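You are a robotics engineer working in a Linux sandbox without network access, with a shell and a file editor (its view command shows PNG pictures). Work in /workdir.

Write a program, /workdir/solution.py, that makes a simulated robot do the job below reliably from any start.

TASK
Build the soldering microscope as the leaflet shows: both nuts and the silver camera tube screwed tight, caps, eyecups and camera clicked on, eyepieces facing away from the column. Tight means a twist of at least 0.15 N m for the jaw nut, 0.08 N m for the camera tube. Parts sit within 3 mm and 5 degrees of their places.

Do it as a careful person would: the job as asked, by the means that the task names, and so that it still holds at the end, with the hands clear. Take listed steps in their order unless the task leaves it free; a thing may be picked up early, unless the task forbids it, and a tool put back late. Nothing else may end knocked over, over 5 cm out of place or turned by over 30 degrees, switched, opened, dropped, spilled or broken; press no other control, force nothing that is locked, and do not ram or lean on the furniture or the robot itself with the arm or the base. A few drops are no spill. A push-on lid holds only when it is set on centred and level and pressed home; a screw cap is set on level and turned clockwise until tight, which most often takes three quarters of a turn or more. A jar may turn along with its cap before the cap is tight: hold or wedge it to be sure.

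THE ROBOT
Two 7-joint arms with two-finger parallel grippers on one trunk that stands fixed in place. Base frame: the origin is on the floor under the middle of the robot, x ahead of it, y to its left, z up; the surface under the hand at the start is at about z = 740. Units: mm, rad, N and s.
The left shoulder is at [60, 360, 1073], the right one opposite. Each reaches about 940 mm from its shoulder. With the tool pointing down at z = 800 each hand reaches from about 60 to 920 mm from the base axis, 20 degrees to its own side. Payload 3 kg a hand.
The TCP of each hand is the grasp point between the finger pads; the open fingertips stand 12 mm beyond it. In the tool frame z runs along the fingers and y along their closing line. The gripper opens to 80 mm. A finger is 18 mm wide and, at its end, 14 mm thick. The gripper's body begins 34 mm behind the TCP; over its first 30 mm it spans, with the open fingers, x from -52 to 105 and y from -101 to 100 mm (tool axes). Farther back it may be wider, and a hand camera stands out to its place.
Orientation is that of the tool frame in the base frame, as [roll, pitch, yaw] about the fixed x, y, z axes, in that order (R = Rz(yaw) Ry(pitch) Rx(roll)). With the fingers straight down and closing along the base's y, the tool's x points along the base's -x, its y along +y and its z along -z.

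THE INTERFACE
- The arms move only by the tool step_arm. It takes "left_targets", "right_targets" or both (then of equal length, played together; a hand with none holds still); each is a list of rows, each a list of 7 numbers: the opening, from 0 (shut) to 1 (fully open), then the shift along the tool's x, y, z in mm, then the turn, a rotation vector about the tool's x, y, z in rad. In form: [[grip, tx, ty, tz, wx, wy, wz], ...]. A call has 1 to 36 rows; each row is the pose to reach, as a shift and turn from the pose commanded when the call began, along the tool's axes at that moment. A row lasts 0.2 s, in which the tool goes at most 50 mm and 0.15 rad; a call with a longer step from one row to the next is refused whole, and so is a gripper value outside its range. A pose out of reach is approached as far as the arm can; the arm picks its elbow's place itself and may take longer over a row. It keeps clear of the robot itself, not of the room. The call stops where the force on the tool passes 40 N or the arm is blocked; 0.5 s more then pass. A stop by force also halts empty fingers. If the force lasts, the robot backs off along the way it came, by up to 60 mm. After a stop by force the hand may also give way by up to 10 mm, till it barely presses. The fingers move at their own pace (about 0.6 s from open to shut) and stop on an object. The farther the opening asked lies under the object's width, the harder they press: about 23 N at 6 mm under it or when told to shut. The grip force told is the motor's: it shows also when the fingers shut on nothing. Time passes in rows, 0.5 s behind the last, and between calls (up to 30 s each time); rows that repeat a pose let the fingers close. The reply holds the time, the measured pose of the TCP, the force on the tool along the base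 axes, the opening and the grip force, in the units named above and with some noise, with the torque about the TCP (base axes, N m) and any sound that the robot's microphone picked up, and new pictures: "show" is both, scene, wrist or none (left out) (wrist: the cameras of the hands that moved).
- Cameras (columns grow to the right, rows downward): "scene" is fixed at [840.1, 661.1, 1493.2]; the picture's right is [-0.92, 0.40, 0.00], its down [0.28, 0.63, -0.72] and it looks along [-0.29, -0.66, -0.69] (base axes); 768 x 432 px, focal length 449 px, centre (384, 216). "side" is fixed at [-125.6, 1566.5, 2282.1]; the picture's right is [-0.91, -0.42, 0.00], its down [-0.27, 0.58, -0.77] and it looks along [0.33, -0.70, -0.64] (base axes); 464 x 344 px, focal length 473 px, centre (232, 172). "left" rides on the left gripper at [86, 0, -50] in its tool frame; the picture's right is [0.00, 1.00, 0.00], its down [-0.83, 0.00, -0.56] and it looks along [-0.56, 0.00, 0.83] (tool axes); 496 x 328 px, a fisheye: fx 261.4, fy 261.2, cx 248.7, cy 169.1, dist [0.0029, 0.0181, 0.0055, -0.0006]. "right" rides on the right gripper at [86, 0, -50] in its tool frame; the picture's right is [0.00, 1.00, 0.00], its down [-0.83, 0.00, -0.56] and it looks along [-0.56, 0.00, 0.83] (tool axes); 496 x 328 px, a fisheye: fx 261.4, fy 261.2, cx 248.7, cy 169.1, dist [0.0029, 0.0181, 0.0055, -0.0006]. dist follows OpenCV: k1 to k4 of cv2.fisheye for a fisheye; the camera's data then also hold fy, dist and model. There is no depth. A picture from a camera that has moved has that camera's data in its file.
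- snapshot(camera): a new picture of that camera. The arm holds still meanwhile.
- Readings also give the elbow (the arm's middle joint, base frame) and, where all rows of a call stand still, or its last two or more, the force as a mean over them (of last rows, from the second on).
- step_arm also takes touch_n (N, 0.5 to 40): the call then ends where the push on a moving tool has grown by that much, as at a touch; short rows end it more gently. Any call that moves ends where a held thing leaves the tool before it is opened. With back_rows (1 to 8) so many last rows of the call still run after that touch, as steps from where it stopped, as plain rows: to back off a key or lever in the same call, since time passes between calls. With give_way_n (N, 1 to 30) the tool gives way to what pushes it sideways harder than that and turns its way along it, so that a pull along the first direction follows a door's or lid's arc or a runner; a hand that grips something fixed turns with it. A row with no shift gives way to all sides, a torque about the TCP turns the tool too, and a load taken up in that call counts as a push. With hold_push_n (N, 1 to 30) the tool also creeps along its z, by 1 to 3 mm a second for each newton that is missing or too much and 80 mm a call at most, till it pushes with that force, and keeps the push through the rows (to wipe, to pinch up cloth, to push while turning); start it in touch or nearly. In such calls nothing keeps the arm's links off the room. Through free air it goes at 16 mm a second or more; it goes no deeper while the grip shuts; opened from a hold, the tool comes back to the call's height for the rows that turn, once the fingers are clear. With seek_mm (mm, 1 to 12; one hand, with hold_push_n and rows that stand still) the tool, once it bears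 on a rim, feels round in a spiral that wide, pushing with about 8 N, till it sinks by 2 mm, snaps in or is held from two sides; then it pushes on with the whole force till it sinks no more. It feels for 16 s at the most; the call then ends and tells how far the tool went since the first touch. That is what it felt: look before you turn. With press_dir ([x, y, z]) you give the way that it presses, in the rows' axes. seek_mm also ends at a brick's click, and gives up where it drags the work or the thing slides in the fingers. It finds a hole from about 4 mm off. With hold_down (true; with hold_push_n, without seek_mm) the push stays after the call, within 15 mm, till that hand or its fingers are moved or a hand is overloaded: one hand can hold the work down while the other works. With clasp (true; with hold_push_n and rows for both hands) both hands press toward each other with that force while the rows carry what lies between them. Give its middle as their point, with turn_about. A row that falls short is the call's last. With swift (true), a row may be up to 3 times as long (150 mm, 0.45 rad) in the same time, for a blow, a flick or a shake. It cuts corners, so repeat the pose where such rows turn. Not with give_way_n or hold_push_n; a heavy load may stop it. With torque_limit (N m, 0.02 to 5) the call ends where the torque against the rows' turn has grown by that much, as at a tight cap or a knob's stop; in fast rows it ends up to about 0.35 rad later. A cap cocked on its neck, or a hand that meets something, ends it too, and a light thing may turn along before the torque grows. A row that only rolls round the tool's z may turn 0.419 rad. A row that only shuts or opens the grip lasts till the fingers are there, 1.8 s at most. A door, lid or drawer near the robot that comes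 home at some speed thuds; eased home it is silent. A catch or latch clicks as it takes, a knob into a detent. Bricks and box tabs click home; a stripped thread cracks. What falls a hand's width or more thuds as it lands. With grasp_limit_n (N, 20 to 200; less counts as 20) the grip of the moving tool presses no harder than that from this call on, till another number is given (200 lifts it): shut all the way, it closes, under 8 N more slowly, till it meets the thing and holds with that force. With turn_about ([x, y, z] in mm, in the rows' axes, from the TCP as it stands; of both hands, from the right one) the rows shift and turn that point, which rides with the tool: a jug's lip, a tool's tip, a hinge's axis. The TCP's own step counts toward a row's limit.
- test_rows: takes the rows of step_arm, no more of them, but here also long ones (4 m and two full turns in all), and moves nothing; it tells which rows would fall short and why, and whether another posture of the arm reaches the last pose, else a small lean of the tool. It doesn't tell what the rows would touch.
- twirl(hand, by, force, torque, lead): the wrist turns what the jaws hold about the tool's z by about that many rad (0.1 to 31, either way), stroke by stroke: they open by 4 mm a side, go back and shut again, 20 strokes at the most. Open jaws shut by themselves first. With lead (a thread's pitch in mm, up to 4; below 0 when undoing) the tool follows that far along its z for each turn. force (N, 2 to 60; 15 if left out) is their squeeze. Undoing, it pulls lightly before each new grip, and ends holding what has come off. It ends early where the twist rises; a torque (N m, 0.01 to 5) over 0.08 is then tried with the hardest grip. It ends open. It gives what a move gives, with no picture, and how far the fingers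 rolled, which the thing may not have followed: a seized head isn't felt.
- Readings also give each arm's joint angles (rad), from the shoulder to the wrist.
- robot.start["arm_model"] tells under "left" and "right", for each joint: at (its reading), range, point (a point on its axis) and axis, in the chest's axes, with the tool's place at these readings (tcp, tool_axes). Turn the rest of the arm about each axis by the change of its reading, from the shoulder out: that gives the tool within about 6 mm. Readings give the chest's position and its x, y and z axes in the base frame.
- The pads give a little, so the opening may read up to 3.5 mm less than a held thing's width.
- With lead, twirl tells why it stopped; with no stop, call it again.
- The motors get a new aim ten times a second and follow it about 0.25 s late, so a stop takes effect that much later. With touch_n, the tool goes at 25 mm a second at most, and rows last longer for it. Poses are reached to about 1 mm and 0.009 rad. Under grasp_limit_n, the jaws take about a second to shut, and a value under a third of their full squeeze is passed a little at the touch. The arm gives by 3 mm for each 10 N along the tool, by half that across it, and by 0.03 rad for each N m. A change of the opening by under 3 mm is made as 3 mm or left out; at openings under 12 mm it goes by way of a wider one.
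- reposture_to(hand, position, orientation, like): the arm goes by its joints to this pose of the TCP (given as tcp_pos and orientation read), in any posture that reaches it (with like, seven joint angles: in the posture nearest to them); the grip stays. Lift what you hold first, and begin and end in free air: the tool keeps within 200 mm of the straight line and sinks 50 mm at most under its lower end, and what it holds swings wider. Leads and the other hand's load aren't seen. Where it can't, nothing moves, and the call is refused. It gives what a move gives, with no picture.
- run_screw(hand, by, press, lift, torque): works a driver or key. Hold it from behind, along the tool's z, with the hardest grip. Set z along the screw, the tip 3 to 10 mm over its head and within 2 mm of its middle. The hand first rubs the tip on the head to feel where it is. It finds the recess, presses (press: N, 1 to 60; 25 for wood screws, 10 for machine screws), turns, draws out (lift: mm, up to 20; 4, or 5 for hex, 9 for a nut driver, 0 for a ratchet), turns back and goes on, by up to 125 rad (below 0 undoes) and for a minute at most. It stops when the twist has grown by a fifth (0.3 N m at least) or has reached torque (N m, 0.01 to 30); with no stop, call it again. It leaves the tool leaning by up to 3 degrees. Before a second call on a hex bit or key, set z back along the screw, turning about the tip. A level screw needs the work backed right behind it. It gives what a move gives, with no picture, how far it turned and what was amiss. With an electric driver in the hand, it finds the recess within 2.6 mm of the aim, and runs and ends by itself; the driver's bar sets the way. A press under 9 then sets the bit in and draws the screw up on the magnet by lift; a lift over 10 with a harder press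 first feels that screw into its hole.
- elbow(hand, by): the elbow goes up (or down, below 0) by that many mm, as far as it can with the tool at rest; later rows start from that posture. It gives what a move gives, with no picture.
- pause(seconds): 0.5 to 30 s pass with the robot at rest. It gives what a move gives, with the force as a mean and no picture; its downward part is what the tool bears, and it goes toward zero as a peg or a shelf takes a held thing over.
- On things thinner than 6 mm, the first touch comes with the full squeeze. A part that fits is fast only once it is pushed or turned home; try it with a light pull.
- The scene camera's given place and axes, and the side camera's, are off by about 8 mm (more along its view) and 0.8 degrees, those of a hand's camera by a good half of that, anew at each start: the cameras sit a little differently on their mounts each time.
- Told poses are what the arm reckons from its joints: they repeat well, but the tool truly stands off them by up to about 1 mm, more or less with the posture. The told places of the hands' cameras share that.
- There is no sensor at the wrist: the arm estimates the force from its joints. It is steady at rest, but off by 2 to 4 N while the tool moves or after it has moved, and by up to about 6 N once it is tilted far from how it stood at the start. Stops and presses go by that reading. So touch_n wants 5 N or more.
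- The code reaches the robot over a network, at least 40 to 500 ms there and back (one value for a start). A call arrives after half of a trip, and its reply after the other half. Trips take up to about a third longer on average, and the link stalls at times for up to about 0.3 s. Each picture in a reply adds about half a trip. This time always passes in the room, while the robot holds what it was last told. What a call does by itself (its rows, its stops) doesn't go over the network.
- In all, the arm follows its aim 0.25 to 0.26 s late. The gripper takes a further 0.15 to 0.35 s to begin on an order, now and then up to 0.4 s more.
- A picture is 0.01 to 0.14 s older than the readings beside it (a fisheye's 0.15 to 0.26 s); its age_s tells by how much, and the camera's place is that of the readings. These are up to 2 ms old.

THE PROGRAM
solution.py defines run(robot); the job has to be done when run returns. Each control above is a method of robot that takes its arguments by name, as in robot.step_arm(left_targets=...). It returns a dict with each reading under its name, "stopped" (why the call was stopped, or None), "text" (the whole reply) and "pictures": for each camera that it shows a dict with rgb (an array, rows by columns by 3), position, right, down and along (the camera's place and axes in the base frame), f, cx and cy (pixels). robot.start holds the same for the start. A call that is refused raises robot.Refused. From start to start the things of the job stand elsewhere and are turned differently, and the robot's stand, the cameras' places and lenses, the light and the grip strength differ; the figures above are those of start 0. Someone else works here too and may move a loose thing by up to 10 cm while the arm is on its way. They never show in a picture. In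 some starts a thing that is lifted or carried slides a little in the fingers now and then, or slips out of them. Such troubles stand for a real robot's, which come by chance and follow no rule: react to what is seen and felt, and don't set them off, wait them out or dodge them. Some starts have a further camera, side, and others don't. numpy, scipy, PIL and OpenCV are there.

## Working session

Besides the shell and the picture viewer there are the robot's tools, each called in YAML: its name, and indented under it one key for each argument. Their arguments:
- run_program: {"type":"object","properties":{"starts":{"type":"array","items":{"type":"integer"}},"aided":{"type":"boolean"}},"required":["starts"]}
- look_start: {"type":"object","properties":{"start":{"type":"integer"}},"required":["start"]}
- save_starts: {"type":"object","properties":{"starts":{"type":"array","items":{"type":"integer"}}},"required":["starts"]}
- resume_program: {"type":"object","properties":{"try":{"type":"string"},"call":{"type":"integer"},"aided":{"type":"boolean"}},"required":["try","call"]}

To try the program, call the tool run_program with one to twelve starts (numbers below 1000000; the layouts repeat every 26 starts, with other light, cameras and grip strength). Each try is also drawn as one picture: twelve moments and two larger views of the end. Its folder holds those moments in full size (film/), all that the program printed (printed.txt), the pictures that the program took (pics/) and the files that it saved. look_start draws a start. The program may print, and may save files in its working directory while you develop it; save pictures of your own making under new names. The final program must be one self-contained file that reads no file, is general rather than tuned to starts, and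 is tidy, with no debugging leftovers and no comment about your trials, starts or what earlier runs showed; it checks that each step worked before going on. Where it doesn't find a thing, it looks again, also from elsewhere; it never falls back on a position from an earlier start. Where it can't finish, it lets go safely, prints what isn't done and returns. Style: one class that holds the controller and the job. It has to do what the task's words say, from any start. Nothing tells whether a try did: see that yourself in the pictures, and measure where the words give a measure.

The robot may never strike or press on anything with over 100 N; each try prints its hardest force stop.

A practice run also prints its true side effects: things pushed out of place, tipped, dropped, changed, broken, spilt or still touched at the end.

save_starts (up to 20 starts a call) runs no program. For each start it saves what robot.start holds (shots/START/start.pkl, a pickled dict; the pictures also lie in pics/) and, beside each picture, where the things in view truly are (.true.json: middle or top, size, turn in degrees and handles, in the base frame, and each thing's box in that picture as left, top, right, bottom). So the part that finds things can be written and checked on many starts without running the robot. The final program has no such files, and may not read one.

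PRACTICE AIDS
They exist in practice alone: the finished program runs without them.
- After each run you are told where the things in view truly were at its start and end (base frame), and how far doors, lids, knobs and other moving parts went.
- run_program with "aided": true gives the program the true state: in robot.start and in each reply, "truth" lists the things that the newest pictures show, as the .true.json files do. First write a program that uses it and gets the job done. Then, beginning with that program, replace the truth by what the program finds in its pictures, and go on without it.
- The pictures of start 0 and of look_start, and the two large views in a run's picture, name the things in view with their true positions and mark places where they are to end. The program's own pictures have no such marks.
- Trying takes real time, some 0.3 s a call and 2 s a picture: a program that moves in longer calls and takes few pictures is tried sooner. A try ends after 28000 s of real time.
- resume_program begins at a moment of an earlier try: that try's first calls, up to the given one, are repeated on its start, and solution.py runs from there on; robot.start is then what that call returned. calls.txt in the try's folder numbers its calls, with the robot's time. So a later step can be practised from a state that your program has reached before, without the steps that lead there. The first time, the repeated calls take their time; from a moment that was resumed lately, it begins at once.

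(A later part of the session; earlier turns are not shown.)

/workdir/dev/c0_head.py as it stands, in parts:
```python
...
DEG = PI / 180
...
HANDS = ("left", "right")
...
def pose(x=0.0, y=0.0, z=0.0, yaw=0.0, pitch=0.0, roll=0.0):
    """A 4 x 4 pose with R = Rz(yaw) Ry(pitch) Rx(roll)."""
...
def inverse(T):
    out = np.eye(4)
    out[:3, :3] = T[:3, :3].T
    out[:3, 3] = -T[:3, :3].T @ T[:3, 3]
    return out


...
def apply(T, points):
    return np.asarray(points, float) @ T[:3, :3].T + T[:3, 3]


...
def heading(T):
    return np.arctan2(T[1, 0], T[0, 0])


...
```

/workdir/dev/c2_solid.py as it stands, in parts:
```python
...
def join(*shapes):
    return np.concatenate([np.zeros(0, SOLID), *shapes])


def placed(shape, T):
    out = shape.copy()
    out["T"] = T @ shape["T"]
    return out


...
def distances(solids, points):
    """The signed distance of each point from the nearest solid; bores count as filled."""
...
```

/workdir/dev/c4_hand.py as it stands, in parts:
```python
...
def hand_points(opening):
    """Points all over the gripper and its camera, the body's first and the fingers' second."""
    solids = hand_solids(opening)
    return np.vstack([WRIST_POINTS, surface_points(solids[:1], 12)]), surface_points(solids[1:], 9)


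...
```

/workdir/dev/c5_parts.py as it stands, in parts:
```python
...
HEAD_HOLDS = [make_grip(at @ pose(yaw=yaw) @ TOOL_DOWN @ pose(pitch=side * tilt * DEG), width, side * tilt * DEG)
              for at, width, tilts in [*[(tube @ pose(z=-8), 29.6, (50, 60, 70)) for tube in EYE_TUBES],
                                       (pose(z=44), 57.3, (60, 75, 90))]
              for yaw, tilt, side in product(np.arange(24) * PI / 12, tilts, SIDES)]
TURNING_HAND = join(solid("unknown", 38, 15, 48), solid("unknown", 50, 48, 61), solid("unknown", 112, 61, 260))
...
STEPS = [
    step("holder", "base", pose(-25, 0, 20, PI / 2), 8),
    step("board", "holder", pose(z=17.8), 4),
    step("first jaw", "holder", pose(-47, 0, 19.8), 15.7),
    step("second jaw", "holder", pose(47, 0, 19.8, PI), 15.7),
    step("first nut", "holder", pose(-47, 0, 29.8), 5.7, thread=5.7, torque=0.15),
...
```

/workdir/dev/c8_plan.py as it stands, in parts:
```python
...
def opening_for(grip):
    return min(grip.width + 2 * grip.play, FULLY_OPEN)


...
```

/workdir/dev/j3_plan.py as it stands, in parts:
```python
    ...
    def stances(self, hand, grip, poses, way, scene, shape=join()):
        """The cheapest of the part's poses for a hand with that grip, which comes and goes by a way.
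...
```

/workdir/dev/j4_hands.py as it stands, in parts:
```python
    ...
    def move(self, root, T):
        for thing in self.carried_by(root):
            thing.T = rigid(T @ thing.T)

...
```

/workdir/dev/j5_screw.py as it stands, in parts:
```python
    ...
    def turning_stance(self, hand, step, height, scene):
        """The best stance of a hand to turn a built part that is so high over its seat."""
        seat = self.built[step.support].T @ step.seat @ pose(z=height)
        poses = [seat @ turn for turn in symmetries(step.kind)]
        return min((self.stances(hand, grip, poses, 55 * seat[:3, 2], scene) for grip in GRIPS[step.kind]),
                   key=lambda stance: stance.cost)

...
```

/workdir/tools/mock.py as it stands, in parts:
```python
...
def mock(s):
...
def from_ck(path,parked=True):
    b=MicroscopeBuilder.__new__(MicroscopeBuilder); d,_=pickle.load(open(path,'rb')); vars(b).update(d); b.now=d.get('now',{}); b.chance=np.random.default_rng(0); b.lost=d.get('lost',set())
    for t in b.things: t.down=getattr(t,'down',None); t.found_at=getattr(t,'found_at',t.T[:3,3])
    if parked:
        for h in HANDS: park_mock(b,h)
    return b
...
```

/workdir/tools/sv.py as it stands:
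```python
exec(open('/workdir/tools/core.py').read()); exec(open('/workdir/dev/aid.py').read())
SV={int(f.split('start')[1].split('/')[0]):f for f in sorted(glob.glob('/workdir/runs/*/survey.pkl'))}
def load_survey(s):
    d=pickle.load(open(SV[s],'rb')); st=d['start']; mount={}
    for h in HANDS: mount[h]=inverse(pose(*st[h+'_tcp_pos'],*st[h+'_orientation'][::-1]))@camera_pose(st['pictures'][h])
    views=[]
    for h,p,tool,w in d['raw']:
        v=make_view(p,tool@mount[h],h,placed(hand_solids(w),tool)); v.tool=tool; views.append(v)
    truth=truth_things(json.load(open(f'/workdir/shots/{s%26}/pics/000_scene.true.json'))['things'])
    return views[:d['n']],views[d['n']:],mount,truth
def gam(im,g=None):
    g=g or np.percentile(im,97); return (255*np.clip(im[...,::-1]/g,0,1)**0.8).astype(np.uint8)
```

```bash
cd /workdir; cat dev/c5_parts.py
```

```text
# ---------------------------------------------------------------- the kit

SIDES = (-1, 1)
EYE_TUBES = [pose(-47.5, 31 * side, 116, pitch=-35 * DEG) for side in SIDES]
FOOT, TOP, FLANK = (0, 0, -1), (0, 0, 1), (1, 0, 0)

SHAPES = {
    "base": join(
        solid("cream", (240, 170), 0, 17), solid("cream", (230, 160), 17, 20, drawn=False),
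        solid("cream", (44.2, 44.2), 20, 70, pose(85), (21.3, 21.3)),
        *[solid("metal", 2.8, 20, 27.7, pose(-25, 68 * side)) for side in SIDES]),
    "holder": join(
        solid("blue", (153.7, 51.7), 0, 11.9), solid("blue", (63.5, 22), 11.9, 17.8),
        *[join(solid("blue", (28, 34.7), 11.9, 19.8, pose(45.75 * side)),
               solid("blue", (38.6, 3.6), 11.9, 21.5, pose(40.45 * side, 19.15)),
               solid("blue", (38.6, 3.6), 11.9, 21.5, pose(40.45 * side, -19.15)),
               solid("metal", 3.0, 19.8, 35.5, pose(47 * side)),
               solid("black", 3.2, 11.9, 12, pose(68 * side))) for side in SIDES]),
    "board": join(solid("green", (61.8, 33.9), 0, 1.7), solid("metal", (24, 34), 1.7, 4.1)),
    "tray": join(
        solid("cyan", (61.4, 59.6), 0, 3),
        *[solid("cyan", (5.3, 53.3), 3, 11.9, pose(19 * side)) for side in SIDES]),
    "jaw": join(
        solid("metal", (23.7, 33.9), 0, 10, pose(-0.2)),
        solid("metal", (10.8, 33.9), -4.1, 0, pose(15.85, 0, 6.6, pitch=39 * DEG)),
        solid("metal", (8.4, 33.9), 0, 3.2, pose(15.85)), solid("black", 3.3, -0.1, 10.1)),
    "nut": join(solid("black", 7.0, 0, 4, bore=3.1, drawn=False), solid("black", 11.8, 4, 14, bore=3.1)),
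    "column": solid("metal", (20, 20), 0, 200),
    "block": solid("foam", (64, 64), 0, 35, bore=(24.5, 24.5)),
    "sleeve": solid("black", 18.1, 0, 70, bore=14.4),
    "arm": join(
        solid("cream", (40.2, 40.2), 0, 58, bore=(22, 22)),
        solid("cream", (35.5, 35.7), 0.5, 43.5, pose(-37.85)),
        solid("cream", (25, 31.8), 0, 14.6, pose(-68.1)),
        solid("cream", 35.1, 0, 15.9, pose(-110), 27.1),
        *[solid("black", 13.6, 22, 36, pose(-39, 0, 28, roll=side * PI / 2)) for side in SIDES]),
    "cap": join(
        solid("black", (27.6, 27.6), 0, 12, bore=(20.2, 20.2)), solid("black", (27.6, 27.6), 12, 16),
        solid("shadow", (20.2, 20.2), 11.9, 12, drawn=False)),
    "ring": join(solid("white", 26.1, 0, 26.2, bore=21.2), solid("white", 29.7, 26.2, 36.5, bore=21.2)),
    "lens": join(
        solid("black", 20.1, 0, 18.2), solid("black", 25.8, 18.2, 29, bore=16.15),
        solid("red", 25.85, 21.3, 24.4, bore=25.0), solid("glass", 16.8, -0.1, 0, drawn=False)),
    "head": join(
        solid("black", 15.5, 0, 22, drawn=False), solid("cream", 27.8, 22, 66.5),
        solid("black", 28.65, 36.4, 52.3), solid("cream", (64, 49.8), 64.4, 96.1, pose(5.1)),
        solid("metal", 8.9, 96.1, 96.5, pose(19.1)), solid("metal", 5.5, 96.5, 103, pose(19.1), drawn=False),
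        *[join(solid("black", 14.8, -21.8, 0, tube, 12.3), solid("cream", 17.05, -49, -21.8, tube))
          for tube in EYE_TUBES]),
    "stand": solid("foam", 42.0, 0, 24, bore=18.0),
    "tube": join(
        solid("metal", 13.4, 0, 34.1), solid("hollow", 9.25, -0.2, 0),
        solid("black", 8.8, 34.1, 34.3), solid("black", 4.3, 40.7, 40.9),
        *[solid("black", 8.45 - 0.68 * k, 34.3 + k, 35.3 + k, drawn=False) for k in range(6)]),
    "camera": join(
        solid("black", 16, 0, 8.2, bore=9.3, drawn=False), solid("red", 21.85, 8.2, 35.3),
        solid("black", 15.9, 37.3, 37.5)),
    "eyepiece": join(
        solid("metal", 11.2, 0, 19.2), solid("black", 14.55, 19.2, 40),
        solid("black", 11.85, 40, 46.8), solid("glass", 8.8, 46.8, 47)),
    "cup": join(
        solid("black", 15.9, 0, 10, bore=12.6), solid("black", 17.9, 10, 13.9, bore=12.6),
        solid("black", 17.9, 13.9, 16.7, bore=17.8)),
    "leaflet": join(solid("white", (2, 420), 0, 297, pose(1, pitch=29 * DEG)),
                    solid("unknown", (300, 400), 0, 12, pose(160), drawn=False)),
}


def part(count, turns, rest=np.eye(4), rack=None, alike=1):
    """How many there are, in how many turns it is the same (0 if round), how it lies ready on the
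    bench and on what, and in how many turns it might be mistaken for itself."""
    return SimpleNamespace(count=count, turns=turns, rest=rest, rack=rack, alike=alike)


KIT = {
    "base": part(1, 1, alike=2), "leaflet": part(1, 1, alike=2), "holder": part(1, 2),
    "arm": part(1, 1), "head": part(1, 1, pose(z=4), "stand"), "column": part(1, 4, pose(z=5), "block"),
    "board": part(1, 2, pose(z=12), "tray", 4), "ring": part(1, 0), "lens": part(1, 0),
    "camera": part(1, 0), "sleeve": part(1, 0), "eyepiece": part(2, 0), "cup": part(2, 0),
    "cap": part(1, 4), "nut": part(2, 0), "jaw": part(2, 1, alike=4),
    "tube": part(1, 0, pose(-17, 0, 13.4, pitch=PI / 2), alike=2),
}


def ready_shape(kind):
    """A part as it lies ready on the bench, with its rack."""
    entry = KIT[kind]
    return join(placed(SHAPES[kind], entry.rest), *([SHAPES[entry.rack]] if entry.rack else []))


def lie(kind, down=None):
    """A part on the bench: ready, or fallen so that this direction of its own points down."""
    entry = KIT[kind]
    if down is None:
        return SimpleNamespace(shape=ready_shape(kind), rest=entry.rest, rack=entry.rack, down=None,
                               turns=entry.turns or int(entry.alike > 1), alike=entry.alike)
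    rest = pose(pitch=angle_between(down, FOOT)) @ pose(yaw=-np.arctan2(down[1], down[0]))
    points = apply(rest, surface_points(SHAPES[kind], 4))
    rest = shifted(rest, -np.r_[(points.min(0) + points.max(0))[:2] / 2, points[:, 2].min()])
    shape = placed(SHAPES[kind], rest)
    shape["drawn"] = True
    turns, alike = (entry.turns, entry.alike) if down in (FOOT, TOP) else (1, 2)
    return SimpleNamespace(shape=shape, rest=rest, rack=None, down=down, turns=turns, alike=alike)


def solids_of(thing):
    return placed(SHAPES[thing.kind], thing.T)


def symmetries(kind):
    count = KIT[kind].turns or 24
    return [pose(yaw=2 * PI * k / count) for k in range(count)]


def make_grip(T, width, tilt=0.0, cost=0.0, play=5.0):
    """The tool's pose on a part, how awkward that is, and the gap from each open finger to the part."""
    return SimpleNamespace(T=T, width=width, tilt=tilt, cost=cost, play=play, skew=0.0)


def grips(width, z, floor, x=0.0, yaw=0.0, tilts=(0, 15, -15, 30, -30, 45, 60), cost=0.0):
    """Ways to hold a part of that width at (x, z), the fingertips staying above a floor.

    The tool leans about its closing line by each tilt; above 0 that raises the camera.
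    """
    found = []
    for tilt in np.array(tilts) * DEG:
        height = max(z, floor + 12 * np.cos(tilt) + 9.3 * abs(np.sin(tilt)))
        found.append(make_grip(pose(x, 0, height, yaw) @ TOOL_DOWN @ pose(pitch=tilt), width, tilt, cost))
    return found


def both_ways(*place, yaw=0.0, **options):
    return grips(*place, yaw=yaw, **options) + grips(*place, yaw=yaw + PI, **options)


def or_askew(square):
    """A light part may also be taken askew: the pads then turn it square."""
    return square + [SimpleNamespace(**vars(grip) | {"cost": 2.0, "skew": skew})
                     for grip in square for skew in (-0.2, 0.2)]


def end_to_end(length):
    """Ways to hold a round part that lies on its side by its two ends."""
    return [make_grip(pose(4.5, 0, length / 2, pitch=-PI / 2) @ pose(yaw=side * PI / 2), length, cost=1.5)
            for side in SIDES]


GRIPS = {
    "holder": (both_ways(51.7, 0, 1.5, 22) + both_ways(41.9, 0, 13, 31, cost=0.3)
               + both_ways(51.7, 0, 1.5, 46, cost=0.6)),
    "board": grips(33.9, 0, -4.2),
    "jaw": or_askew(both_ways(33.9, 0, 2.8)),
    "nut": grips(23.6, 0, 1.8),
    "column": grips(20, 183, 0, tilts=(0, 15, -15, 30, -30)) + grips(20, 183, 0, tilts=(38, 45, 60), cost=1.5),
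    "sleeve": grips(36.2, 58, 0, tilts=(0, 30, 45, 70, 80, 90)),
    "arm": both_ways(40.2, 53, 0) + both_ways(31.8, 0, 1.5, -66, cost=0.5),
    "cap": or_askew(grips(27.6, 0, 1.8)),
    "ring": grips(59.1, 0, 27.3),
    "lens": grips(51.7, 0, 19.8),
    "head": both_ways(54, 85, 0, 8),
    "tube": (grips(26.8, 27, 0, tilts=(0, 15, -15, 30, -30))
             + grips(26.8, 21, 0, 3.5, tilts=(45, 60, 75, 90, 105, 120))
             + grips(26.8, 21, 0, -3.5, tilts=(-45, -60, -75, -90)) + end_to_end(40.9)
             + grips(26.8, 24, 0, 11, tilts=(60,), cost=2.0) + grips(26.8, 11, 0, 11, tilts=(120,), cost=2.0)),
    "camera": grips(43.7, 27, 0),
    "eyepiece": grips(29.1, 34, 0),
    "cup": grips(35.9, 0, 3.0) + grips(35.9, 20, 0, tilts=(52,)),
}


# Ways to hold the head by an eye tube or by its waist, under the space of a hand that turns the tube.
HEAD_HOLDS = [make_grip(at @ pose(yaw=yaw) @ TOOL_DOWN @ pose(pitch=side * tilt * DEG), width, side * tilt * DEG)
              for at, width, tilts in [*[(tube @ pose(z=-8), 29.6, (50, 60, 70)) for tube in EYE_TUBES],
                                       (pose(z=44), 57.3, (60, 75, 90))]
              for yaw, tilt, side in product(np.arange(24) * PI / 12, tilts, SIDES)]
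TURNING_HAND = join(solid("unknown", 38, 15, 48), solid("unknown", 50, 48, 61), solid("unknown", 112, 61, 260))


def all_round(width, z, x=0.0, yaws=(0.0,)):
    """Ways to hold a part at (x, z) from every side, with the pads' middle or nearer their tips."""
    return [make_grip(pose(x, 0, z, yaw) @ TOOL_DOWN @ pose(pitch=tilt) @ pose(z=-back), width, tilt, back / 6)
            for yaw, tilt, back in product(yaws, np.arange(-165, 181, 15) * DEG, (0, 5, 9))]


CROSSWISE = (-PI / 2, PI / 2)

# The directions that may point down once a part has fallen, and further ways to hold it then.
FALLS = {
    "holder": ([], []),
    "board": ([FOOT, TOP], grips(33.9, 0, 0.8, cost=1.0) + all_round(61.8, 0.3, yaws=CROSSWISE)),
    "jaw": ([(-1, 0, 0), (0, 1, 0), (0, -1, 0), TOP],
            all_round(33.9, 5, yaws=(0, PI)) + all_round(31.9, 5, 4.1, CROSSWISE)
            + both_ways(31.9, 0, 0.5, 4.1, yaw=PI / 2, tilts=(45, 60), cost=0.5)),
    "nut": ([FLANK, TOP], all_round(23.6, 9)),
    "column": ([FLANK, FOOT], all_round(20, 115) + all_round(20, 50)[::3] + all_round(20, 170)[::3]),
    "sleeve": ([FLANK], all_round(36.2, 42) + all_round(36.2, 12) + all_round(36.2, 60)),
    "arm": ([(-0.31, 0, 0.95), (0.1, 0.84, -0.53), (0.1, -0.84, -0.53)], all_round(31.8, 7, -66, (0, PI))),
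    "cap": ([FLANK, TOP], all_round(27.6, 9)),
    "ring": ([(0.99, 0, -0.14), TOP], all_round(59.1, 32) + all_round(52.2, 15)),
    "lens": ([(0.95, 0, -0.3), TOP], all_round(51.7, 23)),
    "head": ([(-0.94, 0, -0.35), (0.34, 0.92, -0.19), (0.34, -0.92, -0.19), (0.98, 0, -0.21), FOOT],
             all_round(54, 80, 8, (0, PI)) + all_round(57, 46, yaws=np.arange(12) * PI / 6)),
    "tube": ([FOOT], []),
    "camera": ([FLANK, (0.73, 0, -0.68), TOP], all_round(43.7, 23)),
    "eyepiece": ([FLANK, TOP], all_round(29.1, 31) + all_round(22.4, 3)),
    "cup": ([(0.98, 0, -0.2), TOP], all_round(35.9, 11)),
}


SQUAT = ("jaw", "nut", "cap", "ring", "lens", "camera", "cup")


def grips_for(thing):
    return GRIPS[thing.kind] + (FALLS[thing.kind][1] if thing.down else [])


def grasp_poses(thing, skew=0.0):
    """The poses of a part that are all the same to a grip. A round part on its side is taken level."""
    T = thing.T @ pose(yaw=skew)
    if not KIT[thing.kind].turns and abs(T[2, 2]) < 0.9:
        T = T @ pose(yaw=np.arctan2(T[2, 1], T[2, 0]))
    return [T @ turn for turn in symmetries(thing.kind)]


def chance_pinches(thing, chance):
    """Chance ways to hold a part as it lies, wherever the pads find two opposite faces."""
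    shape, up = SHAPES[thing.kind], grasp_poses(thing)[0][2, :3]
    points = surface_points(shape, 2)
    for s in chance.choice(shape, 12000):
        across = (s["T"] @ pose(yaw=s["round"] * chance.uniform(0, PI)))[:3, chance.integers(3)] * chance.choice(SIDES)
        if abs(across @ up) > 0.5:
            continue
        down = unit(across * (across @ up) - up)
        T = (frame([np.cross(across, down), across, down], apply(s["T"], chance.uniform(-1, 1, 3) * s["half"]))
             @ pose(pitch=chance.normal(0.15, 0.45)) @ pose(chance.uniform(-5, 5), 0, chance.uniform(-10, 0)))
        x, y, z = apply(inverse(T), points).T
        between, on_pads = (abs(x) < 9.5) & (abs(z) < 12.5), (abs(x) < 7) & (abs(z) < 10)
        if not on_pads.any():
            continue
        sides = y[between].min(), y[between].max()
        faces = [np.c_[x, z][on_pads & (abs(y - side) < 0.4)] for side in sides]
        if 10 < np.ptp(sides) < 72 and (cdist(*faces) < 1.5).any(1).sum() > 3:
            T = T @ pose(y=np.mean(sides))
            lever = np.linalg.norm(np.cross(T[:3, 3] - points.mean(0), up))
            yield make_grip(T, np.ptp(sides).round(1), cost=2 + lever / 30, play=chance.choice((2.5, 4.0)))


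def landings(thing, T):
    """The poses in which a part may be let go so that it settles at a pose. A squat one that has
    fallen on its side need not be turned back all the way."""
    if thing.kind not in SQUAT or thing.down in (None, FOOT):
        return [T]
    points = surface_points(SHAPES[thing.kind], 8)
    tipped = [T @ from_twist(np.r_[0, 0, 0, lean * unit(np.cross(thing.down, FOOT))]) for lean in (0, -0.3, 0.3)]
    return [shifted(each, UP * (apply(T, points)[:, 2].min() - apply(each, points)[:, 2].min())) for each in tipped]


def step(name, support, seat, lead, thread=0.0, torque=0.0, squeeze=14.0, click=False):
    """A part goes to a seat on its support along its own z. It meets the support lead mm before the
    seat. Over the last mm of thread it is screwed, with such a squeeze, till it takes that torque."""
    return SimpleNamespace(name=name, kind=name.split()[-1], support=support, seat=seat, lead=lead,
                           thread=thread, torque=torque, squeeze=squeeze, click=click)


STEPS = [
    step("holder", "base", pose(-25, 0, 20, PI / 2), 8),
    step("board", "holder", pose(z=17.8), 4),
    step("first jaw", "holder", pose(-47, 0, 19.8), 15.7),
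    step("second jaw", "holder", pose(47, 0, 19.8, PI), 15.7),
    step("first nut", "holder", pose(-47, 0, 29.8), 5.7, thread=5.7, torque=0.15),
    step("second nut", "holder", pose(47, 0, 29.8), 5.7, thread=5.7, torque=0.15),
    step("column", "base", pose(85, 0, 20), 50),
    step("sleeve", "column", pose(z=50), 150),
    step("arm", "column", pose(z=120), 80),
    step("cap", "column", pose(z=188), 12, click=True),
    step("ring", "arm", pose(-110, 0, -10.3), 26.2),
    step("lens", "ring", pose(z=18.8), 18.2),
    step("head", "lens", pose(z=7), 22),
    step("tube", "head", pose(19.1, 0, 96.1), 7, thread=3.0, torque=0.08, squeeze=4.5),
    step("camera", "tube", pose(z=34.1), 7, click=True),
    step("first eyepiece", "head", EYE_TUBES[0] @ pose(z=-19.2), 19.2),
    step("second eyepiece", "head", EYE_TUBES[1] @ pose(z=-19.2), 19.2),
    step("first cup", "first eyepiece", pose(z=40), 6.8, click=True),
    step("second cup", "second eyepiece", pose(z=40), 6.8, click=True),
]


def microscope(base):
    """The solids of the base at this pose and of each step's part on it."""
    poses = {"base": base}
    for entry in STEPS:
        poses[entry.name] = poses[entry.support] @ entry.seat
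    return [placed(SHAPES[name.split()[-1]], T) for name, T in poses.items()]


# ---------------------------------------------------------------- the room

FULLY_OPEN = 80.0
PLATE_TOP = 20
UP = np.array([0.0, 0.0, 1.0])
BENCH = solid("bench", (3000, 3000), TABLE_Z - 100, TABLE_Z, drawn=False)


def keep_out(x0, x1, y0, y1, height):
    return solid("unknown", (x1 - x0, y1 - y0), 0, height, pose((x0 + x1) / 2, (y0 + y1) / 2), drawn=False)


def layer(height):
    """The space over the bench up to a height."""
    return placed(keep_out(200, 1700, -1500, 1500, height), pose(z=TABLE_Z))


UNSEEN_ROOM = join(BENCH, layer(245), placed(keep_out(-1500, 1500, -640, -540, 1300), pose(z=TABLE_Z)))

# The walls and the other work on the bench, from the bench's near right corner.
SURROUNDINGS = join(keep_out(-1000, 2000, -110, -5, 1300), keep_out(705, 800, -100, 2000, 1300),
                    keep_out(330, 700, 1085, 2000, 400))
```

```bash
cd /workdir; cat dev/j4_hands.py; cat tools/mock.py
```

```text
    # ------------------------------------------------------------ close looks

    def with_load(self, view):
        thing = self.held[view.hand]
        if thing is None:
            return view
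        return changed_view(view, placed(SHAPES[thing.kind], view.tool @ thing.in_hand))

    def sight(self, things, views, doubt, axes, start=np.eye(4)):
        """Fits things to the views as one body. Its pose is the move that corrects them."""
        return fit(join(*map(solids_of, things)), start, doubt,
                   [self.with_load(view) for view in views], self.scene(*things), axes)

    def sight_head(self, things, views, turns):
        """The best such fit for things on the head, which may have turned by any of these degrees."""
        axes = self.built["head"].T @ pose(z=80)
        return max((self.sight(things, views, [1.5, 1.5, 0.8, 0.008, 0.008, 0.06], axes,
                               axes @ pose(yaw=turn * DEG) @ inverse(axes)) for turn in turns),
                   key=lambda item: item.support)

    def carried_by(self, root):
        """A thing and all that is built on it."""
        return [root, *[t for thing in self.things if thing.support is root for t in self.carried_by(thing)]]

    def move(self, root, T):
        for thing in self.carried_by(root):
            thing.T = rigid(T @ thing.T)

    def locate(self, thing, views, doubt, axes=None, needed=FAINT):
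        """Corrects a thing's pose by close views. Tells whether they show it."""
        item = self.sight([thing], views, doubt, thing.T if axes is None else axes)
        if item.support > needed:
            self.move(thing, item.T)
        return item.support > needed

    def body_of(self, thing):
        """The head, which turns in its seat, if the thing is built on it, and else the base."""
        return thing if thing.kind in ("head", "base") else self.body_of(thing.support)

    def near(self, support, mouth):
        """The things that are fast to a support round a place."""
        return [thing for thing in self.carried_by(self.body_of(support))
                if distances(solids_of(thing), mouth[:3, 3]) < 40]

    def locate_work(self, support, mouth, views):
        """Corrects the pose of all that is fast to a support by how it looks round a place."""
        body, things = self.body_of(support), self.near(support, mouth)
        if body.kind == "head":
            item = self.sight_head(things, views, (0, -9, 9, -18, 18))
        else:
            lean = 0.008 if "column" in self.built else 0.001
            item = self.sight(things, views, [1.5, 1.5, 0.8, lean, lean, 0.01], mouth)
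        if item.support > FAINT:
            self.move(body, item.T)

    def look_round(self, hand, things, mouth):
        """A view from where the tool is, and the two nearby that best fix things round a place."""
        first, scene = self.look(hand), self.obstacles(hand)
        solids, others = join(*map(solids_of, things)), self.scene(*things)
        points, start, q = self.riding_points(hand), self.aim[hand], self.joints(hand)
        across = unit(start[:3, 1] - mouth[:3, 2] * (start[:3, 1] @ mouth[:3, 2]))
        options = []
        for sideways in (-55, -20, 20, 55):
            for ahead in (-60, -30, 0, 30, 60):
                T = shifted(start, sideways * across + ahead * np.cross(across, mouth[:3, 2]))
                if carried_clearance(points, np.array([T, (T + start) / 2]), scene).min() > 12:
                    view = changed_view(self.with_load(first), join(), T @ inverse(start))
                    options.append((T, information(view, solids, others, mouth)))
        known = np.diag(np.array([2, 2, 1, 0.01, 0.01, 0.01]) ** -2.0)
        known += information(self.with_load(first), solids, others, mouth)
        views, usual = [first], self.posture(hand, start, scene, q, 3.0)[0]
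        while options and len(views) < 3:
            best = np.argmin([np.linalg.inv(known + gain)[:2, :2].trace() for _, gain in options])
            T, gain = options.pop(best)
            if self.posture(hand, T, scene, q, 3.0)[0] < usual + 1.5:
                if len(views) > 1 and carried_clearance(points, (T + self.aim[hand])[None] / 2, scene)[0] < 12:
                    self.glide(hand, start)
                views.append(self.look(hand, T))
                known += gain
                options = [option for option in options if np.linalg.norm(option[0] - T) > 38]
        self.glide(hand, start)
        return views

    def holds(self, hand):
        """Whether the fingers press on something as wide as the part. A rubber cup gives way."""
        def fits():
            gap = self.now[hand + "_grip_width"] - thing.origin.grip.width
            return self.now[hand + "_finger_force"] > 1.5 and (thing.kind == "cup" or -4 < gap < 3)

        thing = self.held[hand]
        if not fits():
            self.call("pause", seconds=1)
        return fits()

    def check_hold(self, hand):
        if self.held[hand] and not self.holds(hand):
            raise RuntimeError(f"the {self.held[hand].kind} is not in the fingers")

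    def gauge(self, hand, views):
        """Corrects how the thing sits in the fingers: as before, or slid a little or far.

        Tells whether it has slid. That has to be plainer in a single view, or for a cup, which is soft.
        """
        def trial(shift, lean, slide=np.eye(4)):
            doubt = [shift, min(shift, 0.4), shift, min(lean, 0.006), lean, min(lean, 0.006)]
            return fit(SHAPES[thing.kind], tool @ slide @ before, doubt, riding, join(), tool)

        def shown(item):
            return item.support * item.seen

        thing, tool, before = self.held[hand], views[-1].tool, self.held[hand].in_hand
        self.check_hold(hand)
        if thing.kind == "cup":
            width = self.now[hand + "_grip_width"] + PAD_GIVE * self.now[hand + "_finger_force"]
            views = [squeezed_view(view, width, thing.origin.grip.width) for view in views]
        riding = [changed_view(view, self.scene(), tool @ inverse(view.tool)) for view in views]
        points = surface_points(SHAPES[thing.kind], 20)
        reach = np.linalg.norm(apply(before, points), axis=1).max()
        best = trial(0.3, 0.012) if len(views) > 1 else trial(0.2, min(0.25 / reach, 0.012))
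        item = max(trial(2.5, 0.06), trial(6.0, 0.15), key=evidence)
        if item.support > FAINT and shown(item) > (1.15 if len(views) > 1 and thing.kind != "cup" else 1.5) * shown(best):
            best = item
        if best.support < 0.35:
            item = max((trial(3.0, 0.08, pose(x, 0, z, pitch=lean))
                        for x, z, lean in product((-8, 0, 8), (0, 9, 18), (-0.27, 0, 0.27))), key=evidence)
            if item.support > CLEAR and shown(item) > 2 * shown(best):
                best = item
        if best.support > HINT:
            thing.in_hand = inverse(tool) @ best.T
        return np.linalg.norm(apply(thing.in_hand, points) - apply(before, points), axis=1).max() > 0.9

    # ------------------------------------------------------------ taking and putting

    def grasp(self, hand, T, grip):
        """Goes down on a part at that pose and shuts the fingers."""
        goal = T @ grip.T
        self.glide(hand, goal, step=5, touch_n=8)
        if np.linalg.norm(self.tool(hand)[:3, 3] - goal[:3, 3]) > 3:
            raise RuntimeError("the fingers met something")
        self.glide(hand, opening=grip.width - SQUEEZE)

    def pick(self, plan):
        thing, stance = plan.thing, plan.take
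        hand, turn = stance.hand, inverse(thing.T) @ stance.T
        upright = KIT[thing.kind].turns == 0 and abs(thing.T[2, 2]) > 0.7
        self.reach_for(stance)
        doubt, views = level_doubt(3, 1e-4 if upright else 0.05, 0.7, 0.03 if thing.down else 1e-4), []
        for height in (stance.way, 25 * unit(stance.way)):
            views.append(self.look(hand, shifted(thing.T @ turn @ stance.grip.T, height)))
            place = thing.T[:3, 3]
            if not self.locate(thing, views[-1:], doubt, pose(*place)):
                self.forget(thing, place)
                raise RuntimeError(f"the {thing.kind} is not where it was")
        if np.linalg.norm(thing.T[:3, 3] - place) < 3:
            self.locate(thing, views, doubt, pose(*place))
        stance.T = thing.T @ turn
        self.grasp(hand, stance.T, stance.grip)
        self.take_hold(thing, stance.T, stance)
        self.back_off(hand)
        view = self.look(hand)
        if not thing.down and thing.kind not in ("cup", "tube"):
            self.centre_camera(view)
        self.gauge(hand, [view])

    def centre_camera(self, view):
        """Corrects a camera's mount, and the view, by the held part, which is midway between the
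        fingers. What the camera sees as far off as where it was calibrated stays as it is."""
        thing = self.held[view.hand]
        item = fit(SHAPES[thing.kind], view.tool @ thing.in_hand, [1, 1, 1, 1e-3, 0.01, 1e-3],
                   [view], self.scene(), view.tool)
        if item.support > CLEAR:
            self.mount[view.hand] = self.mount[view.hand] @ pose(z=260, pitch=item.move[1] / 170) @ pose(z=-260)
            view.T = view.tool @ self.mount[view.hand]

    def take_hold(self, thing, T, origin):
        """Notes that the fingers have shut on a part at that pose, and by which stance it can be put back."""
        slide = to_twist(inverse(self.tool(origin.hand)) @ T @ origin.grip.T) * [1, 0, 1, 0, 1, 0]
        thing.origin, thing.in_hand = origin, from_twist(slide) @ inverse(origin.grip.T)
        self.held[origin.hand] = thing
        self.check_hold(origin.hand)

    def hand_over(self, plan):
        give, take = plan.meeting
        self.reach_for(give)
        self.gauge(give.hand, [self.look(give.hand)])
        self.glide(give.hand, give.T @ inverse(plan.thing.in_hand))
        self.reach_for(take)
        bulge = SQUEEZE if plan.thing.kind == "cup" else 0
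        self.glide(take.hand, shifted(take.T @ take.grip.T, take.way / 3), opening_for(take.grip) + bulge)
        self.grasp(take.hand, take.T, take.grip)
        self.release(give.hand, take.T)
        self.take_hold(plan.thing, take.T, plan.put)

    def ease_off(self, hand, way):
        """Draws back till the tool no longer pushes along a way."""
        push = max(-way @ self.now[hand + "_wrist_force"], 0)
        self.glide(hand, shifted(self.aim[hand], -way * GIVE * push), step=3, rest=1)
        self.aim[hand] = self.tool(hand)

    def press(self, hand, way, force, **options):
        """Pushes along a way with a force, and eases off again."""
        self.glide(hand, rest=4, hold_push_n=force, press_dir=(way @ self.aim[hand][:3, :3]).tolist(), **options)
        self.ease_off(hand, way)

    def press_home(self, hand, way):
        """Pushes harder and harder till there is a click. Tells whether there was one."""
        start = self.tool(hand)[:3, 3]
        for force in (12, 18, 24, 30):
            if not self.clicked() and (self.tool(hand)[:3, 3] - start) @ way < 8:
                self.press(hand, way, force)
        return self.clicked()

    def clicked(self):
        return any("snap" in sound or "click" in sound for sound in self.sounds)

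    def lower(self, hand, T, depth, beyond=3):
        """Brings the held part straight to a pose or so far beyond, till it touches. It feels its way
        closely over the last mm of that depth."""
        goal, way = T @ inverse(self.held[hand].in_hand), unit(self.stance[hand].way)
        if not self.glide(hand, shifted(goal, way * (depth + 3)), step=5, rest=1, touch_n=10):
            return
        goal = self.aim[hand] @ inverse(self.tool(hand)) @ goal
        legs = [(depth - 8, 1.5, 7), (8, 5, 9)] if depth > 22 else []
        for height, pace, force in [*legs, (-beyond, 1.5, 7)]:
            if not self.glide(hand, shifted(goal, way * height), step=pace, touch_n=force):
                break

    def line_up(self, hand, support, mouth):
        """Looks at the held part and at a mouth on a support from several sides, and brings the part
        close over it. If it seems to have slid in the fingers on that way, all is done anew."""
        thing, stance = self.held[hand], self.stance[hand]
        doubt = [0.5, 0.5, 0.3, 0.004, 0.004, 0.008 if KIT[support.kind].turns else 1e-4]
        for attempt in range(3):
            views = self.look_round(hand, self.near(support, support.T @ mouth), support.T @ mouth)
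            slid = self.gauge(hand, views)
            self.locate_work(support, support.T @ mouth, views)
            self.locate(support, views, doubt, support.T @ mouth)
            stance.way, before = (support.T @ mouth)[:3, 2] * np.linalg.norm(stance.way), thing.in_hand
            self.glide(hand, support.T @ mouth @ pose(z=12) @ inverse(before))
            if attempt == 2 or attempt and not slid or not self.gauge(hand, [self.look(hand)]):
                return
            thing.in_hand = before
            self.back_off(hand)

    def release(self, hand, T):
        """Lets go of the part, which is then at that pose, and draws back."""
        thing, self.held[hand] = self.held[hand], None
        thing.T = T
        self.draw_back(hand)

    def set_down(self, stance):
        """Lowers the held part till it stands, and lets go. If it stops too high, it is tried again."""
        hand, way = stance.hand, unit(stance.way)
        self.reach_for(stance)
        for _ in range(3):
            self.gauge(hand, [self.look(hand)])
            self.lower(hand, stance.T, 35, 25)
            self.ease_off(hand, -way)
            if ((self.tool(hand) @ self.held[hand].in_hand)[:3, 3] - stance.T[:3, 3]) @ way < 5:
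                break
        self.release(hand, stance.T)

    def carry(self, plan):
        """Takes a part to another place on the bench."""
        self.pick(plan)
        if plan.meeting:
            self.hand_over(plan)
        self.set_down(plan.put)
        plan.thing.lift = None
        if plan.thing.down or plan.thing.kind == "column":
            self.forget(plan.thing, apply(plan.put.T, SHAPES[plan.thing.kind]["T"][:, :3, 3].mean(0)))

    def insert(self, hand, step, seat, stray):
        """Lines the held part up with its seat, straying so far, and puts it in. Tells whether it went in.

        Where it stops short it may have slid in the fingers. On the rim it then feels for the
        opening, and further in it is set straight and pushed on. Deep on a long seat it can be let go.
        """
        def offset():
            return inverse(support.T @ seat) @ self.tool(hand) @ thing.in_hand

        def is_in():
            return self.clicked() or offset()[2, 3] - step.thread < np.clip(step.lead / 4, 2.5, 7) + 2 * step.click

        thing, support = self.held[hand], self.built[step.support]
        self.line_up(hand, support, seat @ pose(z=step.lead))
        way, seat = unit(self.stance[hand].way), seat @ pose(*self.chance.normal(0, stray, 2))
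        self.sounds = []
        self.lower(hand, support.T @ seat @ pose(z=step.thread), step.lead - step.thread)
        self.ease_off(hand, -way)
        for force in (8, 12, 18):
            if is_in() or self.gauge(hand, [self.look(hand)]) and is_in():
                break
            height = offset()[2, 3]
            if height > step.lead - 3 and force > 8:
                break
            if height > step.lead - 3:
                self.press(hand, -way, force, seek_mm=3)
            else:
                straight = support.T @ seat @ pose(*apply(offset(), (step.lead - height) / 2 * UP)[:2], height)
                goal = straight @ inverse(thing.in_hand)
                self.glide(hand, goal, step=1.0, touch_n=force)
                self.glide(hand, shifted(goal, -way * (height - step.thread + 3)), step=3, touch_n=force)
                self.ease_off(hand, -way)
        if step.lead > 40 and offset()[2, 3] < 20:
            return True
        return is_in() and (not step.click or self.press_home(hand, -way))

    def check_seat(self, hand, thing, support, seat):
        """Looks whether a part that was let go sits on its seat, and notes just how."""
        views = self.look_round(hand, [thing], thing.T)
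        self.locate_work(support, thing.T, views)
        thing.T = support.T @ seat
        doubt = [1.5, 1.5, 2, 0.015, 0.015, 0.02 if KIT[thing.kind].turns else 1e-4]
        if not self.locate(thing, views, doubt, needed=HINT):
            self.forget(thing, thing.T[:3, 3])
            raise RuntimeError("it has not stayed in its place")
        off = to_twist(inverse(support.T @ seat) @ thing.T)
        self.note("off", thing.kind, off * [1, 1, 1, 57, 57, 57])
        if np.linalg.norm(off[:3]) > 3 or np.linalg.norm(off[3:]) > 5 * DEG:
            raise RuntimeError("it does not sit right")
        thing.T = support.T @ seat if thing.kind == "eyepiece" else thing.T @ pose(z=-off[2])

    def put(self, plan, step):
        """Puts the held part on its seat. A part that has to click is not let go before it has."""
        thing, support, hand = plan.thing, self.built[step.support], plan.put.hand
        seat = inverse(support.T) @ plan.put.T
        self.reach_for(plan.put)
        for stray in (0, 0, 0.5, 0.7):
            if self.insert(hand, step, seat, stray):
                break
            self.back_off(hand)
        else:
            raise RuntimeError("it does not go on")
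        thing.down, thing.lift, seat = None, plan.put.way, step.seat @ pose(z=step.thread)
        self.release(hand, support.T @ seat)
        if not step.click:
            self.check_seat(hand, thing, support, seat)
        thing.support, self.built[step.name] = support, thing
exec(open('/workdir/tools/sv.py').read())
exec(compile(''.join(open(f).read() for f in sorted(glob.glob('/workdir/dev/j[0-9]_*.py'))),'jobs','exec'))
MicroscopeBuilder.note=lambda *a:None
def mock(s):
    f=f'/tmp/mock{s}.pkl'
    if s not in SV:
        return from_ck(sorted(f for k in (s,s+26,s+52,s+78) for f in glob.glob(f'/workdir/runs/*_start{k}/ck_holder.pkl')+glob.glob(f'/workdir/runs/*_start{k}/ck_make_room.pkl'))[-1])
    d=pickle.load(open(SV[s],'rb')); b=MicroscopeBuilder(SimpleNamespace(start=d['start'],Refused=KeyError))
    if os.path.exists(f):
        b.things,b.built,b.room,b.bounds,b.mount,b.hints=pickle.load(open(f,'rb'))
    else:
        V,C,m,tr=load_survey(s); b.overview=lambda stray=0:list(V)
        def lf(h,*a):
            k=[i for i,v in enumerate(C) if v.hand==h]
            if not k: return []
            v=C.pop(k[0]); v.T=v.tool@b.mount[h]; return [v]
        b.look_from=lf
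        t0=time.time(); b.survey(); print('survey',s,round(time.time()-t0),{k:np.round(b.hints[k])[:,:2].tolist() if b.hints[k] else [] for k in KIT if b.missing(k)})
        for t in b.things:
            ts=[u for u in tr if u.kind==t.kind]
            if ts:
                u=min(ts,key=lambda u:np.linalg.norm(u.T[:3,3]-t.T[:3,3])); e=np.linalg.norm(u.T[:2,3]-t.T[:2,3]); n=KIT[t.kind].turns if t.kind in KIT else 0
                a=wrap(heading(t.T)-heading(u.T),2*PI/n)/DEG if n else 0
                if e>2.5 or abs(a)>3: print('   off',t.kind,round(e,1),round(a))
        for u in tr:
            if u.kind in KIT and b.missing(u.kind) and all(np.linalg.norm(u.T[:2,3]-t.T[:2,3])>15 for t in b.things): b.add(u.kind,u.T)
        if b.missing('tube'):
            it=max(b.candidates('tube',V,b.bounds,{}),key=lambda i:i.support-1*(s==4 and i.T[0,3]<845)); b.add('tube',it.T@KIT['tube'].rest)
        pickle.dump((b.things,b.built,b.room,b.bounds,b.mount,b.hints),open(f,'wb'))
    for h in HANDS: park_mock(b,h)
    return b
def from_ck(path,parked=True):
    b=MicroscopeBuilder.__new__(MicroscopeBuilder); d,_=pickle.load(open(path,'rb')); vars(b).update(d); b.now=d.get('now',{}); b.chance=np.random.default_rng(0); b.lost=d.get('lost',set())
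    for t in b.things: t.down=getattr(t,'down',None); t.found_at=getattr(t,'found_at',t.T[:3,3])
    if parked:
        for h in HANDS: park_mock(b,h)
    return b
def park_mock(b,h):
    T=parking_pose(b.arms[h]); b.now[h+'_joint angles']=b.arms[h].at; b.now[h+'_joint angles']=b.posture(h,T,BENCH)[1]; b.now[h+'_grip_width']=50
    b.now[h+'_tcp_pos']=T[:3,3]; b.now[h+'_orientation']=Rotation.from_matrix(T[:3,:3]).as_euler('xyz')
```

```bash
cd /workdir; export OMP_NUM_THREADS=1 OPENBLAS_NUM_THREADS=1; ls runs/*_start24/ck_camera.pkl runs/*_start128/ck_camera.pkl runs/*_start154/ck_camera.pkl runs/*_start180/ck_camera.pkl runs/*_start50/ck_camera.pkl 2>/dev/null; cat > /tmp/h24.py <<'E'
exec(open('/workdir/tools/mock.py').read())
f=sys.argv[1]
b=from_ck(f); st=[s for s in STEPS if s.kind=='tube'][0]
head,tube=b.built['head'],b.built['tube']
print('base',b.built['base'].T[:3,3],heading(b.built['base'].T)/DEG,'head',head.T[:3,3],heading(head.T)/DEG,'tube',tube.T[:3,3])
for hand in HANDS:
    t=b.turning_stance(hand,st,0,b.scene(tube)); print('turn',hand,t.cost, getattr(t,'grip',None) and t.grip.tilt/DEG)
for name,scene in (('with',join(b.scene(),placed(TURNING_HAND,tube.T))),('without',b.scene())):
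  for hand in HANDS:
    r=[]
    for grip in HEAD_HOLDS:
        s=b.stances(hand,grip,[head.T],-60*(head.T@grip.T)[:3,2],scene)
        if s.cost<np.inf: r.append((round(s.cost,1),grip.width,round(grip.tilt/DEG),(head.T@grip.T)[:3,2].round(1).tolist()))
    print(name,hand,len(r),sorted(r)[:5])
E
python /tmp/h24.py $(ls runs/041_start180*/ck_camera.pkl)
```

```text
runs/031_start24/ck_camera.pkl
runs/040_start128/ck_camera.pkl
runs/041_start180/ck_camera.pkl
base [717.03  47.57 740.18] 177.61544889323912 head [741.93  43.09 893.66] 177.70843025302386 tube [724.69  43.16 990.11]
turn left 0.0766408934364784 0.0
turn right 0.1310596801516201 -14.999999999999998
with left 0 []
with right 0 []
without left 49 [(np.float64(0.4), 29.6, -70, [-0.0, -0.9, -0.4]), (np.float64(0.4), 29.6, -70, [0.1, -0.8, -0.6]), (np.float64(0.4), 29.6, -60, [0.0, -0.7, -0.7]), (np.float64(0.5), 29.6, -60, [-0.1, -0.8, -0.5]), (np.float64(0.5), 29.6, -60, [0.2, -0.6, -0.8])]
without right 41 [(np.float64(0.4), 29.6, -70, [0.0, 0.9, -0.4]), (np.float64(0.4), 29.6, -70, [0.2, 0.8, -0.5]), (np.float64(0.5), 29.6, -60, [-0.1, 0.8, -0.5]), (np.float64(0.5), 29.6, -60, [0.1, 0.8, -0.7]), (np.float64(0.5), 29.6, -60, [0.2, 0.6, -0.8])]
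```

```bash
cd /workdir; export OMP_NUM_THREADS=1 OPENBLAS_NUM_THREADS=1; cat dev/c4_hand.py | head -40; cat > /tmp/h24b.py <<'E'
exec(open('/workdir/tools/mock.py').read())
f=sys.argv[1]
b=from_ck(f); st=[s for s in STEPS if s.kind=='tube'][0]
head,tube=b.built['head'],b.built['tube']
TH=placed(TURNING_HAND,tube.T)
for hand in HANDS[:1]:
    r=[]
    for grip in HEAD_HOLDS:
        s=b.stances(hand,grip,[head.T],-60*(head.T@grip.T)[:3,2],b.scene())
        if s.cost<np.inf:
            T=head.T@grip.T; body,fing=hand_points(opening_for(grip))
            r.append((round(float(s.cost),1),grip.width,round(grip.tilt/DEG),T[:3,2].round(1).tolist(),[round(float(distances(TH[k:k+1],apply(T,np.vstack([body,fing]))).min())) for k in range(3)]))
    for x in sorted(r,key=lambda x:-min(x[-1]))[:14]: print(x)
for askew in (-0.35,0.35,-0.7,0.7):
    turn=head.T@pose(yaw=askew)@inverse(head.T); b.move(head,turn)
    sc=join(b.scene(),placed(TURNING_HAND,tube.T))
    print(askew,[round(float(min(b.stances(h,g,[head.T],-60*(head.T@g.T)[:3,2],sc).cost for g in HEAD_HOLDS)),1) for h in HANDS])
    b.move(head,inverse(turn))
E
python /tmp/h24b.py $(ls runs/041_start180*/ck_camera.pkl)
```

```text
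# ---------------------------------------------------------------- the robot's body

def hand_solids(opening):
    """The fingers and the gripper's body in the tool frame."""
    parts = [solid("unknown", (40, 204), -64, -34)]
    for side in (-1, 1):
        parts += [solid("unknown", (18.5, 14.5), -8, 12, pose(0, side * (opening / 2 + 7.25))),
                  solid("unknown", (20, 19), -21, -8, pose(0, side * (opening / 2 + 12.5))),
                  solid("unknown", (22, 19), -34, -21, pose(0, side * (opening / 2 + 18)))]
    return join(*parts)


def squeezed_view(view, width, full_width):
    """The view in which a soft thing between the fingers looks as if it had its full width."""
    out, share = SimpleNamespace(**vars(view)), min(width / full_width, 0.99)
    middle = project(view, view.tool[:3, 3])
    out.focal, out.centre = view.focal * [share, 1], middle + (view.centre - middle) * [share, 1]
    out.blockers = placed(hand_solids(full_width), view.tool)
    return out


def surface_points(solids, spacing):
    points = []
    for s in solids:
        runs = [np.linspace(-1, 1, int(np.ceil(2 * half / spacing)) + 1) for half in s["half"]]
        grid = np.stack(np.meshgrid(*runs), -1).reshape(-1, 3)
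        grid = grid[abs(grid).max(1) > 0.999]
        if s["round"]:
            grid[:, :2] = unit(grid[:, :2]) * abs(grid[:, :2]).max(1, keepdims=True)
        grid *= s["half"]
        points.append(apply(s["T"], grid[np.hypot(*grid[:, :2].T) >= s["bore"][0]]))
    return np.vstack(points)


WRIST = join(solid("unknown", (62, 204), -105, -64), solid("unknown", 50, -150, -105),
             solid("unknown", (45, 12), -100, -72, pose(50)),
             solid("unknown", (33, 36), -82, -45, pose(-36)), solid("unknown", (40, 30), -86, -47, pose(89)))
WRIST_POINTS = np.vstack([surface_points(WRIST[:3], 22), surface_points(WRIST[3:], 12)])
(3.1, 57.3, 90, [-0.3, -1.0, -0.0], [14, 2, 4])
(1.0, 29.6, -70, [-0.2, -0.9, -0.3], [-3, 1, -39])
(1.7, 29.6, 70, [-0.2, -0.9, -0.3], [-3, 1, -39])
(0.4, 29.6, -70, [-0.0, -0.9, -0.4], [-5, -4, -58])
(1.0, 29.6, 70, [-0.0, -0.9, -0.4], [-5, -4, -58])
(0.5, 29.6, -60, [-0.1, -0.8, -0.5], [-5, -5, -63])
(2.0, 29.6, 60, [-0.1, -0.8, -0.5], [-5, -5, -63])
(0.4, 29.6, -70, [0.1, -0.8, -0.6], [-7, -6, -70])
(1.5, 29.6, 70, [0.1, -0.8, -0.6], [-7, -6, -70])
(0.4, 29.6, -60, [0.0, -0.7, -0.7], [-6, -6, -76])
(2.9, 29.6, 60, [0.0, -0.7, -0.7], [-6, -6, -76])
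(2.3, 29.6, -70, [0.4, -0.5, -0.8], [-12, -6, -79])
(2.8, 29.6, 70, [0.4, -0.5, -0.8], [-12, -6, -79])
(2.4, 29.6, 70, [0.5, 0.5, -0.8], [-12, -6, -79])
-0.35 [inf, inf]
0.35 [inf, inf]
-0.7 [inf, 1.5]
0.7 [2.9, inf]
```

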